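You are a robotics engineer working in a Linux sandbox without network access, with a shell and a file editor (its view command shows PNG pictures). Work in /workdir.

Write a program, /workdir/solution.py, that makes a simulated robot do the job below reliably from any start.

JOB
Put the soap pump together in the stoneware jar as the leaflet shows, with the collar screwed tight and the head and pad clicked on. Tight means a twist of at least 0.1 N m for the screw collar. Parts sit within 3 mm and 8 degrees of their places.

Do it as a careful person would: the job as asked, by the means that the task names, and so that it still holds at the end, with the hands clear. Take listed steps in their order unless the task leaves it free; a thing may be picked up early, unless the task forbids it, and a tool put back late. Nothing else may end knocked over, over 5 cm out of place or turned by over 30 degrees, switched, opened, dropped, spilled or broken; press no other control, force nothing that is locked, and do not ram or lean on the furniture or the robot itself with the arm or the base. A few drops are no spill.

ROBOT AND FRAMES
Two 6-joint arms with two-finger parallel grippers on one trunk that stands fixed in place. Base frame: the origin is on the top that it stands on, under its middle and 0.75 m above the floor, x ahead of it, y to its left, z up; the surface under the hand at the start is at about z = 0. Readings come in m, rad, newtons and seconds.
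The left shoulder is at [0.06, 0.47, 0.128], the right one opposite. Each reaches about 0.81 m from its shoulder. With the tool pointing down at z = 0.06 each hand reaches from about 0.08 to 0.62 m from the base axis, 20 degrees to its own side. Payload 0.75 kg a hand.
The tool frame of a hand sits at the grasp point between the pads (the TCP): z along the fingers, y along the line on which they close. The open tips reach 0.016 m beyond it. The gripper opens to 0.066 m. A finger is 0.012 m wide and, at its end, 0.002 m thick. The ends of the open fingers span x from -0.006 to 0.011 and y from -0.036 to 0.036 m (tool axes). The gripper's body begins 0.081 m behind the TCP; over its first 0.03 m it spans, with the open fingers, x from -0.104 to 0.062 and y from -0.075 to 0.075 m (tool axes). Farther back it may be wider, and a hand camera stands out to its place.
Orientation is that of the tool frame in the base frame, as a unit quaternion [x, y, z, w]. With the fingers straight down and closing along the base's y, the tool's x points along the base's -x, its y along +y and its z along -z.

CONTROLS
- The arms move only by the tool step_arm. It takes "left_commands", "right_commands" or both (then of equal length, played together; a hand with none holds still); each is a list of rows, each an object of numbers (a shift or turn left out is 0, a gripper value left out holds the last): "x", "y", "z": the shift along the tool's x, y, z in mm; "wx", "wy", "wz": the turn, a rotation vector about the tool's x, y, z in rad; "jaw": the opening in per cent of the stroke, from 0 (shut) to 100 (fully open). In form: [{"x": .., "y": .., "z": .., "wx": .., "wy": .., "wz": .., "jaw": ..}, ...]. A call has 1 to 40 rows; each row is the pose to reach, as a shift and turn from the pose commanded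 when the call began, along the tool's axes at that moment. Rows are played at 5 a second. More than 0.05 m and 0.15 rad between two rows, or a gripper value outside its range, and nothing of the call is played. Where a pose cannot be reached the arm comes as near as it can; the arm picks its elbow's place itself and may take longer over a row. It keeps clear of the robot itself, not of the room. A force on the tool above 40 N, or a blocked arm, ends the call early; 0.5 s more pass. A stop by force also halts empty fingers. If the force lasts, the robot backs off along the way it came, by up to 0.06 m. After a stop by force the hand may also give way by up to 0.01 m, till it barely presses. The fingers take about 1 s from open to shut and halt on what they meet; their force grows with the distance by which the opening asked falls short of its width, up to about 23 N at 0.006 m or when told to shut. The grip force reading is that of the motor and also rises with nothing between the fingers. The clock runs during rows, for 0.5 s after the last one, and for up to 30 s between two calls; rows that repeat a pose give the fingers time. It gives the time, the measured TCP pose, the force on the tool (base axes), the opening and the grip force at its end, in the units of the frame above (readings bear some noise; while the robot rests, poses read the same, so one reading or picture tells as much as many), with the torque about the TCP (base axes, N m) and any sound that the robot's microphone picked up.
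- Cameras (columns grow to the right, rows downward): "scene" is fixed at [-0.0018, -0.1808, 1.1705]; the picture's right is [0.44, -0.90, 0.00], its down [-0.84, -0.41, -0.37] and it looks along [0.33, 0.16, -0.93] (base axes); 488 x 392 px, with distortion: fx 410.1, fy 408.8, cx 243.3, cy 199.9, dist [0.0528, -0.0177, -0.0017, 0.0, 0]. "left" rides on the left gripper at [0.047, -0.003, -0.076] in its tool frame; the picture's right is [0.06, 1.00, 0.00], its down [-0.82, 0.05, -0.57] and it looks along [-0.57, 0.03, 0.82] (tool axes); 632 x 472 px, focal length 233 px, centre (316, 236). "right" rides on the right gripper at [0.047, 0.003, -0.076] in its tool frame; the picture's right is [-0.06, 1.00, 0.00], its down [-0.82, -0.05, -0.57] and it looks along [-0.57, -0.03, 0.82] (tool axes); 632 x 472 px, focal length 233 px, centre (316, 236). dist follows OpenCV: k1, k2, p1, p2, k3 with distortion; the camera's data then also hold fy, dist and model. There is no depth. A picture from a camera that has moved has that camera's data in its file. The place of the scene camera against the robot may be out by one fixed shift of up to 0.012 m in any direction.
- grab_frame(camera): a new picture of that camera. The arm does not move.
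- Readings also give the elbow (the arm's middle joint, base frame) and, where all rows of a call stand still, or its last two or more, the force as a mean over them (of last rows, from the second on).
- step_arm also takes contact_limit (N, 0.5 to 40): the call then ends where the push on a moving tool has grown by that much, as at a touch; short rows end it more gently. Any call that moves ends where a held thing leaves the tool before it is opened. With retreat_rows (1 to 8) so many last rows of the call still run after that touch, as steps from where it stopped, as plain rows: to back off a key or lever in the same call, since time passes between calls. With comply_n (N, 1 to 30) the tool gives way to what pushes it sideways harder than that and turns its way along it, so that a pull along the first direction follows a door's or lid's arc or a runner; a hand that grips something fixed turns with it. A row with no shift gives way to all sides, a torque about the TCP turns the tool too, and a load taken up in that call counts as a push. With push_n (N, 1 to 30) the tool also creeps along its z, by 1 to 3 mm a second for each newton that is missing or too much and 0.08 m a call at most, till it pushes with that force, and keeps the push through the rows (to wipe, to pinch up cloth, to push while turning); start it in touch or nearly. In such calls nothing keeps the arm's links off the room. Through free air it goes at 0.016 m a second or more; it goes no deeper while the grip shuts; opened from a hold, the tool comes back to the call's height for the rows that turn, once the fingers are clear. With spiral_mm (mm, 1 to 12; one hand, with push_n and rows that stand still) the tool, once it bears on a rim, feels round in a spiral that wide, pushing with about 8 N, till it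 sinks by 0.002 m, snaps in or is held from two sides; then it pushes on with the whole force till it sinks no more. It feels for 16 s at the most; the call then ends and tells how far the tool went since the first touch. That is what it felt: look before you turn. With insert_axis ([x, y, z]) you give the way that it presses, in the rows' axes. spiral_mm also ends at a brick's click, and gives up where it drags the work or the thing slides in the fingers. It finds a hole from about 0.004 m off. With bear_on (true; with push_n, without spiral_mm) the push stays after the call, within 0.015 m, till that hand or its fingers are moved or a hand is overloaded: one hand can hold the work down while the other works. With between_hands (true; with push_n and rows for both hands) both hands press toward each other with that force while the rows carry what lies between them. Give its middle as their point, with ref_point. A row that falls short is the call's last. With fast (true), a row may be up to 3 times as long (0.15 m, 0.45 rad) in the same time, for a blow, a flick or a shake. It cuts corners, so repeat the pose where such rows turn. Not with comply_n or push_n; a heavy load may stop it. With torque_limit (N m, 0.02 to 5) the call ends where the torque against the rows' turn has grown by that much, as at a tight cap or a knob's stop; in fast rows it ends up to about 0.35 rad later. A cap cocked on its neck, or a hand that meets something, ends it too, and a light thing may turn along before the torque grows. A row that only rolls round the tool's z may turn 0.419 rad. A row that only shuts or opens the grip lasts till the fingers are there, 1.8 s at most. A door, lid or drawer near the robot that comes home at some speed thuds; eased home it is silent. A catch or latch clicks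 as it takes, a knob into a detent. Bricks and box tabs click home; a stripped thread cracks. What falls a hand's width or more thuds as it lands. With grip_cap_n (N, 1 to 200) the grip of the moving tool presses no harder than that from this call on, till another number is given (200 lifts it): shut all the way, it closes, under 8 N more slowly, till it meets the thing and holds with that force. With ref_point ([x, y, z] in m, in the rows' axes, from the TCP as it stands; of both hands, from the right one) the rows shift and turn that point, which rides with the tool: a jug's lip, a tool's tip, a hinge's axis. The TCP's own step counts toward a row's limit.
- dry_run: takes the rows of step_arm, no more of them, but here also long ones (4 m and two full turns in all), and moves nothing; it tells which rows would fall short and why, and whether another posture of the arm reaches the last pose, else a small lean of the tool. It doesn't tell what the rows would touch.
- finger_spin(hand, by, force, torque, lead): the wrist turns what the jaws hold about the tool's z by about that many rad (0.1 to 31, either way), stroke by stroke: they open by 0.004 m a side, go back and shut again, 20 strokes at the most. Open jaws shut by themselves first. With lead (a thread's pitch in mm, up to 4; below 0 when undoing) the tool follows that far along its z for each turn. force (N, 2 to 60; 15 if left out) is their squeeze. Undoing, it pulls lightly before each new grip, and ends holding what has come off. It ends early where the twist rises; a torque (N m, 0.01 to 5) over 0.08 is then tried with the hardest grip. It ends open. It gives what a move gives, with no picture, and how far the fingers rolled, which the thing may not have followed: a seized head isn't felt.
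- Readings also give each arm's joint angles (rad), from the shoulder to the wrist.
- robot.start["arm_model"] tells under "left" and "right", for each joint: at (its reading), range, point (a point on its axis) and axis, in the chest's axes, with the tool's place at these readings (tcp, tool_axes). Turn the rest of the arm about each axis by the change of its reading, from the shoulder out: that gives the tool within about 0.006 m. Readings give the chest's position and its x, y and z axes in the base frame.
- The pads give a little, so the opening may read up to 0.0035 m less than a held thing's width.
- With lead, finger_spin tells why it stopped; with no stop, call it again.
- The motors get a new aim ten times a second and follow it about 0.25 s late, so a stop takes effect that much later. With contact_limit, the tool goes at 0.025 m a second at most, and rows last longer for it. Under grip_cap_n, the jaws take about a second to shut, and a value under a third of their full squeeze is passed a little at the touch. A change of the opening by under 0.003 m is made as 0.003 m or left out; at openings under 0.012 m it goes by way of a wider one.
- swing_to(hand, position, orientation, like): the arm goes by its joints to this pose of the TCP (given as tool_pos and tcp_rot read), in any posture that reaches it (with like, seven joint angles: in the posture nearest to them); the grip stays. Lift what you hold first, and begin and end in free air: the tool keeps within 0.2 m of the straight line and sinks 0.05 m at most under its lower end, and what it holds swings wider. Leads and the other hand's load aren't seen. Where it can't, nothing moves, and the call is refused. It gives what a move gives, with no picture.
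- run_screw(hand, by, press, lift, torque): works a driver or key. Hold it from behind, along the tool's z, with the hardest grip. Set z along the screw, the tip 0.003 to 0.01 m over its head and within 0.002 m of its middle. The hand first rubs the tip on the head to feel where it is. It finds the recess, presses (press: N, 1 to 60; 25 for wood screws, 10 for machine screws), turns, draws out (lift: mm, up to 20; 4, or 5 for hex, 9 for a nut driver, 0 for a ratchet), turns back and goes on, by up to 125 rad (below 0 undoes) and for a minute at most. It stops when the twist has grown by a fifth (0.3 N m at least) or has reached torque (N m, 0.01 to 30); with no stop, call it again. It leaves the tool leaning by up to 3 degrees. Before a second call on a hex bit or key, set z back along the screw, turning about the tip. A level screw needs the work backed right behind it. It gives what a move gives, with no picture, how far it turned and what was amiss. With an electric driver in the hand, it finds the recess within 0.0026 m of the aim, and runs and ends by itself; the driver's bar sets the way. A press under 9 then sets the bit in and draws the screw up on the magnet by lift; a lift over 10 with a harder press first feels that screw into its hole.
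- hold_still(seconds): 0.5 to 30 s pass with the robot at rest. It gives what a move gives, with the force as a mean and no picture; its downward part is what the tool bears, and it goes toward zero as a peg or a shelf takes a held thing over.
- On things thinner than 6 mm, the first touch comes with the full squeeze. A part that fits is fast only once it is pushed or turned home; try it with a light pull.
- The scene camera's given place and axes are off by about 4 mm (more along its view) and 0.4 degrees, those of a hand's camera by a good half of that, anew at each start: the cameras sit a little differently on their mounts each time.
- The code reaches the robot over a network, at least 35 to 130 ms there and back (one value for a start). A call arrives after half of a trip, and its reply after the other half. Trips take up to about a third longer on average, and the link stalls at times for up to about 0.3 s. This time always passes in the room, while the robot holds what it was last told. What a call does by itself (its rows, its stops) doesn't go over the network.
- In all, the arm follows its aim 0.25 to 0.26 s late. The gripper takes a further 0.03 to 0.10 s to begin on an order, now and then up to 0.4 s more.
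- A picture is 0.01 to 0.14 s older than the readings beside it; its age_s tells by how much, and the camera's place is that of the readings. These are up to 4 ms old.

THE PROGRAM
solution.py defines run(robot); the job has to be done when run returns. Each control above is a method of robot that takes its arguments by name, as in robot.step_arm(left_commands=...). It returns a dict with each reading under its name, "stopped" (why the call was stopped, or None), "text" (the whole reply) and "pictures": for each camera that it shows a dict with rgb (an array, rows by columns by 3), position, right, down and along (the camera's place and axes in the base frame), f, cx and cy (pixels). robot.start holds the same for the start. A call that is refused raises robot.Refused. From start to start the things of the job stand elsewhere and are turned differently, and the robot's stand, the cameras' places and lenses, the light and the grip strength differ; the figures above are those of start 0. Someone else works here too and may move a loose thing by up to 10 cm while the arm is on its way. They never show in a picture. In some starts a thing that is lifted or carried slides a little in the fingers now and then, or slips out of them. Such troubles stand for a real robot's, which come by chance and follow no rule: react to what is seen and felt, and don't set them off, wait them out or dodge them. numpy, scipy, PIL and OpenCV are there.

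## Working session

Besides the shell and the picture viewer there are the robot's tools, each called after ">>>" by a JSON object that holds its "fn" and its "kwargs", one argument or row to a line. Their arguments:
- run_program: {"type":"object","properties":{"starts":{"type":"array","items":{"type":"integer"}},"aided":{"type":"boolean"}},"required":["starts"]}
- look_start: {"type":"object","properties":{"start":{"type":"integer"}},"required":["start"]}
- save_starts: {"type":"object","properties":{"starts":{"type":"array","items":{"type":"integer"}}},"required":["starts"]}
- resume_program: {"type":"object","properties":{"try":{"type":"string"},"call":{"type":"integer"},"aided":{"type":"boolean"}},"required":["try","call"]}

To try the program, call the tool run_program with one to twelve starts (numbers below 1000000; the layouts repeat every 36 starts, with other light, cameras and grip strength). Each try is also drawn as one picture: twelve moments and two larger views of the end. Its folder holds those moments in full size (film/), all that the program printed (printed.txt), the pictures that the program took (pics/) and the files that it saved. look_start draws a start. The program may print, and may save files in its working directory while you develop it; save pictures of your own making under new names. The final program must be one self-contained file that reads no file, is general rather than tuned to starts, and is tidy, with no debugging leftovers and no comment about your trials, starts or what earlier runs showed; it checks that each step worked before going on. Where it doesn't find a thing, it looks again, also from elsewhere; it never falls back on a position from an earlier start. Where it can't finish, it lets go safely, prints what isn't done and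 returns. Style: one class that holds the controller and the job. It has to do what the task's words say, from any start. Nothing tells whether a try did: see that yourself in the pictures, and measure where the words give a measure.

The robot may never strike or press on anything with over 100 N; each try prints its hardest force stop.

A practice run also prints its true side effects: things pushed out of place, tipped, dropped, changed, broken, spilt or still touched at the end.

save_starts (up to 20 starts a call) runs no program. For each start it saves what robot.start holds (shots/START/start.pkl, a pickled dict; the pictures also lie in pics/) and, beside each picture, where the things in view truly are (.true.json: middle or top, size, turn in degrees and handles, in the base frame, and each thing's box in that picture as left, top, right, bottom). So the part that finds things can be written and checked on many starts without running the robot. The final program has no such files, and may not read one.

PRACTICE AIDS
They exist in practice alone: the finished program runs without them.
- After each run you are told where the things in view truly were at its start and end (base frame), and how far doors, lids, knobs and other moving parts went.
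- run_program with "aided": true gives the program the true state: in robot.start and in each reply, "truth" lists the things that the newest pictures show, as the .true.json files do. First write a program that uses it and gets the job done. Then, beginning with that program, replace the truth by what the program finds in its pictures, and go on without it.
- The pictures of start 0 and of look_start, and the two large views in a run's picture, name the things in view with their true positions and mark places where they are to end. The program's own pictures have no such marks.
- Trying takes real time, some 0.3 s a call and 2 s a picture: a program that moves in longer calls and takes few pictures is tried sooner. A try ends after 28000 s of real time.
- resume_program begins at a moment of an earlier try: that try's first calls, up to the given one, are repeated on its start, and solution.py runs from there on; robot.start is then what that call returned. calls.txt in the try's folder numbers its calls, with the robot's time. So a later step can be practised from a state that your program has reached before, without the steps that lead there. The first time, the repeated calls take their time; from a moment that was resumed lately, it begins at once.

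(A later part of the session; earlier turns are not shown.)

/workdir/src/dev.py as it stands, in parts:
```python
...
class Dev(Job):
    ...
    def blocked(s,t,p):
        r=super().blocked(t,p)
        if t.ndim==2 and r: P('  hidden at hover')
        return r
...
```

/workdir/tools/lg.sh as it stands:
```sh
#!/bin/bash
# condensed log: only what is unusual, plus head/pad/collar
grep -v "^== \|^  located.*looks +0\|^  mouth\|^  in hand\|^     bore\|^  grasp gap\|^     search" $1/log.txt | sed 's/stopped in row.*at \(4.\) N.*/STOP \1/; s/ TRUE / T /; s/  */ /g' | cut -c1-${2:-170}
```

```bash
cd /workdir
bash tools/lg.sh runs/042_start4 260 | grep -v "plan\|confirm .* True" | sed -n '/>> spring/,$p' | head -90
```

```text
>> spring call 155 t=388 real 602
 hidden at hover
 led (-1.0 -1.1) (-0.7 -1.2) (-1.0 -0.1) (-0.4 -0.4) 6/4 7/9 7/14 (0.0 0.4) (0.0 0.2) (1.6 0.7) (1.3 0.8) 7/9 7/14 (0.9 1.5) (-1.5 1.1) (-1.8 -0.2) (-0.4 -1.3) 7/9 7/14 (-1.1 0.6) (-0.8 -2.0) (0.6 -1.1) (1.4 -1.0) 7/9 7/14 (1.5 -1.2) (-0.6 1.7) (0.3 3.0) (1.2 
!! TROUBLE call 217 RuntimeError: the spring would not go in < ['put_on', 'lead_in'] T c[-1. -4.] foot 144 tilt 171 yaw 41.0
 led (-0.4 -0.1) (0.8 -0.8) (0.3 0.5) 6/4 10/9 13/14
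 inspect spring True T c[2. 6.] foot 115 tilt 140 yaw 27.0
EXP spring
>> piston call 231 t=509 real 830
 led (8.7 9.7) (4.6 4.8) (2.5 4.5) (2.9 2.8) (2.2 2.9) (1.6 2.6) -4/4 (0.5 -3.7) (0.6 1.7) (-3.4 -3.8) (0.4 -1.9) -4/-2 1/2 6/7
 inspect piston False [ 4.4 2.3 119.7] tilt 1 yaw 0.29+-0.00 n233 T c[195. 110.] foot -14 tilt 94 yaw 110.0
 inspect piston False [ 4.4 2.3 119.7] tilt 1 yaw 0.31+-0.00 n230 T c[195. 110.] foot -14 tilt 94 yaw 110.0
!! not seen; fell off: True
!! TROUBLE call 264 RuntimeError: the piston fell off < [] T c[195. 110.] foot -14 tilt 94 yaw 110.0
 led (8.8 2.5) (3.6 -5.1) (1.9 -5.5) (1.5 -5.3) (0.8 -5.1) (4.5 -6.5) -15/-0 (5.6 1.4) (0.2 1.7) (1.9 -1.1) (-2.2 0.4) -15/-13 -0/-8 6/-3
 [294 step_arm] ['heard: thud']
 inspect piston False [ -1.6 -2.7 119.9] tilt 1 yaw 0.30+-0.00 n240 T c[-126. 46.] foot -8 tilt 94 yaw -112.0
 inspect piston False [ -1.6 -2.7 119.9] tilt 1 yaw 0.29+-0.00 n231 T c[-126. 46.] foot -8 tilt 94 yaw -112.0
 located piston [-98.5 32.7 10.6] tilt 94 looks +1 16s T c[-126. 46.] foot -8 tilt 94 yaw -112.0
!! not seen; fell off: True
!! TROUBLE call 304 RuntimeError: the piston fell off < [] T c[-126. 46.] foot -8 tilt 94 yaw -112.0
 led (6.5 8.1) (5.0 7.1) (5.3 4.1) (3.6 3.5) (2.7 2.4) (0.8 0.8) -0/3 0/6 (2.5 -2.7) (0.6 -0.9) (0.3 -0.9) (0.2 -0.8) 1/2 1/7 1@10N 2@14N 2@1N 2/8 2@11N 2@14N 2@1N (-1.7 -3.0) (-1.0 -0.6) (-0.4 -0.2) (-0.1 -0.2) 1/4 1/7 1@10N 2@12N 2@13N 2@16N 2@-1N 2/8 2@11N 
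 [403 step_arm] ['heard: thud']
 inspect piston False [ -1.2 -7. 120.4] tilt 1 yaw 0.30+0.00 n231 T c[-184. -30.] foot -15 tilt 94 yaw -121.0
 inspect piston False [ -1.2 -7. 120.4] tilt 1 yaw 0.30+-0.00 n225 T c[-184. -30.] foot -15 tilt 94 yaw -121.0
 located piston [-208.6 -12.1 3.7] tilt 93 looks +1 11s T c[-184. -30.] foot -15 tilt 94 yaw -121.0
!! not seen; fell off: True
!! TROUBLE call 413 RuntimeError: the piston fell off < [] T c[-184. -30.] foot -15 tilt 94 yaw -121.0
 cal 0.00 0
 led (1.4 3.7) (-1.0 3.7) (-1.4 1.0) (-1.1 0.4) (0.6 -1.1) (-0.7 0.3) 0/4 1/7 (3.1 -0.2) (-0.7 -0.2) (-1.5 -2.0) (0.3 0.2) 1/3 1/7 2@11N 2@13N 2@16N 3@-0N 4/9 5@11N 20@2N 21@-0N
 inspect piston False [ -1.9 2.4 105.2] tilt 2 yaw 0.32+-0.00 n145 T c[130. 59.] foot -13 tilt 94 yaw -165.0
 inspect piston False [ -1.9 2.4 105.2] tilt 2 yaw 0.30+-0.01 n158 T c[130. 59.] foot -13 tilt 94 yaw -165.0
!! not seen; fell off: True
!! TROUBLE call 457 RuntimeError: the piston fell off < [] T c[130. 59.] foot -13 tilt 94 yaw -165.0
 led (6.8 6.4) (4.1 6.0) (4.3 6.7) (5.0 7.4) (3.1 4.6) (3.6 4.7) -2/3 -1/4 (-2.6 3.9) (2.8 4.4) (-1.0 -0.6) (3.0 2.7) -2/1 -0/5 -1/6 (-0.6 1.6) (-1.5 0.7) (0.2 1.2) (-0.1 0.6) -1/1 -0/6 (-1.6 0.4) (-0.7 -1.2) 0/2 -0/7 (-2.3 -0.1) (0.9 -0.9) (1.0 -0.8) (1.0 -0.
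!! TROUBLE call 521 RuntimeError: the piston would not go in < ['put_on', 'lead_in'] T c[4. 7.] foot 136 tilt 16 yaw 56.0
!! jar shifted [ 1.2 -3.5 -0. ] true [0.382, 0.166, 0.066] [0.4 0.2]
 led (-1.2 -0.1) (-3.7 -3.8) (0.2 -0.1) 1/4 7/7
 inspect piston True [ 0.4 -0.7 110.3] tilt 2 yaw 0.70+0.48 n173 T c[2. 0.] foot 109 tilt 1 yaw 44.0
 press piston call 536
 182.0@4 175.6@2 174.5@2 173.9@-4 173.9@1 173.1@6 172.9@12 172.6@13 191.0@-3
 inspect piston True [ 0.8 -0.5 109.9] tilt 1 yaw 0.69+0.49 n159 T c[1. 0.] foot 109 tilt 1 yaw 44.0
EXP piston
 knocked T c[-2. 1.] foot 108 tilt 7 yaw 48.0
 inspect piston True [ 1.5 -1.1 110.2] tilt 8 yaw 0.62+0.44 n174 T c[-2. 1.] foot 108 tilt 7 yaw 48.0
 straighten piston call 555
 inspect piston True [ 1.1 -0.9 109.6] tilt 1 yaw 0.64+0.46 n172 T c[ 1. -1.] foot 109 tilt 1 yaw 47.0
 press piston call 564
 183.1@3 173.3@3 172.4@5 172.3@8 171.9@10 172.2@15 191.5@-3
 inspect piston True [ 0.7 -1. 109.7] tilt 0 yaw 0.70+0.48 n172 T c[ 1. -1.] foot 109 tilt 0 yaw 47.0
>> guide call 574 t=1155 real 2362
 led (0.1 1.5) (-0.9 -0.2) (0.4 1.0) (0.5 0.6) (0.5 0.0) 4/4 7/9 8/14 (1.8 -1.1) (0.7 -0.7) (0.6 -0.9) (0.1 -0.6) 8/10 11/15 12/18 (1.2 -1.7) (0.9 -0.2) (0.8 0.4) 12/14 14/18 14/21 (2.0 -1.8) (1.1 -0.8) (0.4 0.3) (-0.9 1.6) 14/16 16/20 17/23 (0.8 -0.6) (0.8 -0
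!! TROUBLE call 619 RuntimeError: the guide would not go in < ['put_on', 'lead_in'] T c[ 1. -3.] foot 181 tilt 1 yaw -75.0
 led (-1.3 0.3) (-0.4 0.1) 4/3 8/8 12/13 16/18 17/22 (0.9 1.2) (-0.0 2.1) 17/19 17/23 (1.0 2.0) (1.2 0.4) (1.4 0.1) (0.8 0.0) 17/19 18/23 20/25 22/27 24/28 27/30 31/34 32/37 32/39 (1.8 -0.8) (2.0 1.1) (2.1 1.2) (1.2 1.6) 32/34 34/39 34/40 (2.7 0.9) (-0.8 2.2) 
!! TROUBLE call 659 RuntimeError: the guide would not go in < ['put_on', 'lead_in'] T c[-3. 0.] foot 181 tilt 1 yaw 155.0
>> piston call 667 t=1314 real 3007
 inspect piston False [ 1.1 -0.3 109.6] tilt 2 yaw 0.22+-0.00 n85 T c[ -71. -130.] foot 0 tilt 0 yaw -50.0
 inspect piston False [ 1.1 -0.3 109.6] tilt 2 yaw 0.19+-0.00 n170 T c[ -71. -130.] foot 0 tilt 0 yaw -50.0
!! not seen; fell off: True
!! TROUBLE call 673 RuntimeError: the piston fell off < ['put_on', 'lead_in', 'assemble'] T c[ -71. -130.] foot 0 tilt 0 yaw -50.0
 confirm piston False [-0.5 0.8 0.1] tilt 96 0.09+0.02
 led (0.3 0.6) (0.3 0.6) (0.5 -0.8) (0.9 -0.7) (1.2 -0.9) (1.1 -0.8) 1/3 1/7 2@14N 2@1N 2/8 2@12N 2@15N 2@-3N (2.5 -0.5) (-1.0 0.3) 1/4 2/7 2/8 2@10N 2@14N 2@4N (-0.8 1.1) (0.7 -0.4) 2/4 2/7 2/9 3@16N 1@-3N (3.9 0.5) (2.9 -0.4) (0.8 0.7) 2/3 2/7 2/8 2@7N 2@12N
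 inspect piston False [ 5.5 1.8 118.8] tilt 1 yaw 0.14+-0.00 n170 T c[171. 30.] foot -14 tilt 103 yaw -89.0
 inspect piston False [ 5.5 1.8 118.8] tilt 1 yaw 0.10+0.00 n236 T c[171. 30.] foot -14 tilt 103 yaw -89.0
!! not seen; fell off: True
!! TROUBLE call 763 RuntimeError: the piston fell off < ['put_on', 'lead_in', 'assemble'] T c[171. 30.] foot -14 tilt 103 yaw -89.0
 confirm piston False [-1.9 -0.2 1.3] tilt 90 0.35+0.26
 located piston [201.6 33.5 12.4] tilt 103 looks +1 11s T c[171. 30.] foot -14 tilt 103 yaw -89.0
 cal 0.36 0
 led (1.0 -1.0) (1.1 -1.1) (0.4 -1.5) (0.4 -1.5) (-1.5 -1.8) (-1.6 -2.0) -4/2 (-0.6 -1.6) (-0.8 -0.7) (-2.2 0.6) (-0.2 -0.0) -5/-2 -4/2 (1.2 -1.5) (1.0 0.7) (1.6 -0.0) (1.4 -1.0) -5/-2 -5/2 (-0.5 -1.2) (-0.9 2.1) (-0.5 1.4) -5/-3 -5/1 (0.7 -0.9) (-1.6 -2.7) (-
!! TROUBLE call 832 RuntimeError: the piston would not go in < ['put_on', 'lead_in', 'assemble', 'put_on', 'lead_in'] T c[0. 1.] foot 131 tilt 21 yaw 46.0
>> barrel call 841 t=1624 real 3633
 inspect barrel True [-0.2 0.4 62.1] tilt 0 yaw 0.71+0.49 n164 T c[0. 0.] foot 62 tilt 0 yaw 163.0
 led (1.7 1.3) (1.2 0.4) (0.2 -0.2) 2/4 2/7 3/9 3@12N 3@12N 2@16N 2@0N (0.8 -0.9) (1.2 -0.9) (-1.2 0.2) (-0.3 -0.3) 2/4 2/7 2/9 2@10N 2@13N 3@14N 3@-1N (-0.2 -2.5) (0.5 -0.4) 2/4 2/7 2/9 2@10N 2@12N 2@15N 2@-0N (0.5 -1.4) (-0.6 1.2) 2/4 3/7 2/9 2@12N 2@14N 2@0
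!! TROUBLE call 937 RuntimeError: the piston would not go in < ['put_on', 'lead_in', 'assemble', 'put_on', 'lead_in'] T c[1. 7.] foot 139 tilt 9 yaw 83.0
 led (1.5 0.1) (1.3 0.0) (-0.1 0.1) (1.2 -0.0) (0.5 0.3) 2/3 2/7 2/9 2@10N 2@12N 2@15N 2@-1N (0.8 -1.7) (-1.3 -0.5) 2/4 2/7 2/8 2@8N 2@11N 2@15N 2@-0N (-0.3 -1.6) (0.7 0.9) (1.2 0.8) (-0.1 -0.0) 2/4 2/7 2/8 2@10N 2@14N 2@-1N (1.0 -2.1) (0.1 0.7) 2/4 2/7 2/8 2@
!! TROUBLE call 1023 RuntimeError: the piston would not go in < ['put_on', 'lead_in', 'assemble', 'put_on', 'lead_in'] T c[3. 6.] foot 138 tilt 9 yaw 72.0
>> barrel call 1031 t=1897 real 4190
 inspect barrel True [ 0.3 0.4 61.8] tilt 0 yaw 0.71+0.48 n123 T c[1. 0.] foot 62 tilt 0 yaw 162.0
 led (0.8 -0.1) (0.4 0.6) 3/4 4/7 4/10 4@10N 5@12N 5@14N 5@-1N 5/12 5@11N 5@12N 6@14N 5@1N (-0.8 -3.6) (-1.5 -1.3) (-1.2 0.2) (0.7 0.1) 4/7 4/10 5@5N 5@10N 6@12N 6@0N
 inspect piston False [ -1.8 -5.1 119.7] tilt 1 yaw 0.14+0.01 n240 T c[-120. -168.] foot -7 tilt 109 yaw -168.0
 inspect piston False [ -1.8 -5.1 119.7] tilt 1 yaw 0.15+-0.00 n227 T c[-120. -168.] foot -7 tilt 109 yaw -168.0
self.best_overview(since, near))
 ~~~~~~~~~~~^^^^^^^^^^^^^^^^^^^^^^^^^^^^^^^^^^
 File "/workdir/src/arm.py", line 209, in travel
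 self.follow(best_of(ways).path)
 ~~~~~~~~~~~^^^^^^^^^^^^^^^^^^^^
 File "/workdir/src/dev.py", line 61, in follow
 super().follow(path,free)
 ~~~~~~~~~~~~~~^^^^^^^^^^^
 File "/workdir/src/arm.py", line 110, in follow
```

```bash
cd /workdir; grep -v "^== \|^     bore" runs/042_start21/log.txt | cut -c1-420 | sed -n '/>> spring/,/>> piston/p'
```

```text
>> spring call 134 t=338 real 534
  plan spring lean 45 slant 37 
  hidden at hover
  confirm spring True [ 1.3 -0.7  1. ] tilt 76 0.53+0.58
  grasp gap 17.9 [-0.6  0.  -2. ] call 146
  in hand [-0.2  1.2  8.5] [ 1 12 -8] 0.75
  mouth [  0.4   0.5 126.9] 0.00 call 149
  led (0.6 -0.4) (0.1 0.2) 3/4 6/9 7/12 7/13 (0.7 0.5) (-0.0 -0.5) (1.0 0.7) (0.8 0.5) 7/9 7/13 (0.7 0.4) (-1.4 0.1) (-0.8 -0.0) 6/9 7/13 (-0.1 -0.5) (0.8 -0.2) (-0.6 -2.0) (-0.6 -0.8) 5/9 6/12 7/13 (0.6 0.6) (2.0 1.8) (1.5 2.0) (0.9 2.0) 7/9 11/14 11/14 11/17 (1.4 2.6) (-0.8 0.1) (-0.9 -0.9) (-0.8 -0.9) 6/13 (-1.4 -1.6) (0.0 -2.1) (1.5 -1.0) (1.6 0.4) 7/9 9/14 11/14 11/17 (1.1 3.2) (-0.0 2.2) (0.0 1.9) (-0.2 1.0) 8/
!! TROUBLE call 204 RuntimeError: the spring would not go in < ['put_on', 'lead_in'] TRUE c[ 2. -1.] foot 139 tilt 150 yaw -132.0
  in hand [-0.   0.2 -0. ] [0 0 0] 0.68
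  mouth [  0.5  -1.1 126.7] 0.00 call 208
  led (0.4 0.5) (0.4 0.2) 3/2 6/7 9/12 12/14 12/17 12/18 (2.9 1.7) (0.9 0.2) 9/14 12/14 12/17 12/18 (2.7 2.6) (-0.1 1.1) 8/14 (-0.4 1.6) (-1.1 -1.0) 9/10 9/14 12/16 12/18 (2.4 0.8) (2.4 1.9) (2.1 1.2) 11/14 11/14 11/17 (3.5 2.3) (-0.2 0.7) (-0.7 0.8) (-0.8 0.6) 8/13 (-1.6 0.6) (0.0 -1.1) (0.9 -1.6) (1.4 -1.3) 8/10 11/14 11/17 (1.6 0.4) (0.9 0.8) (0.9 1.2) (0.4 1.6) 11/13 11/14 11/17 (2.1 1.9) (-0.9 -0.3) (-1.3 -0.4) 
!! TROUBLE call 261 RuntimeError: the spring would not go in < ['put_on', 'lead_in'] TRUE c[1. 0.] foot 139 tilt 149 yaw -172.0
>> barrel call 269 t=554 real 1115
  inspect barrel True [ 0.2 -0.  63.2] tilt 1 yaw  0.76+0.37 n128 TRUE c[0. 0.] foot 62 tilt 1 yaw -130.0
  plan spring lean 15 slant 15 
  confirm spring False [-1.8 -3.7  2.1] tilt 4 0.26+0.06
     search spring 62+36=66 57+3=47 37+1=27 44+3=27
     search spring 57+37=74 63+2=53 62+1=52 52+21=52
  located spring [-72.6 -87.5   0.1] tilt 1 looks +1 13s TRUE c[-72. -87.] foot 0 tilt 180 yaw -113.0
  plan spring lean 0 slant 1 
  confirm spring True [-0.2 -0.1 -0.1] tilt 0 0.57+0.39
  grasp gap 18.2 [-0.   0.  -0.8] call 284
  in hand [-0.2  0.  -0.3] [ 0 -1  0] 0.72
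  mouth [ -0.1  -0.5 126.9] 0.00 call 286
  led (0.6 -0.5) (-0.9 0.7) (-1.5 1.2) (0.2 -0.8) (-0.6 -0.7) (-0.8 -0.7) 3/4 8/9 13/14
  inspect spring True TRUE c[1. 0.] foot 81 tilt 179 yaw -89.0
>> piston call 299 t=629 real 1212
```

```bash
cd /workdir; ls; wc -l src/*.py
```

```text
EXP
fallback_030.py
final_candidate.py
pics
runs
shots
solution.py
src
src_026
src_031
src_040
src_old
start0
tools
view
   302 src/arm.py
   161 src/dev.py
    36 src/devlib.py
    85 src/exp.py
   329 src/find.py
   360 src/geom.py
   566 src/job.py
   110 src/parts.py
  1949 total
```

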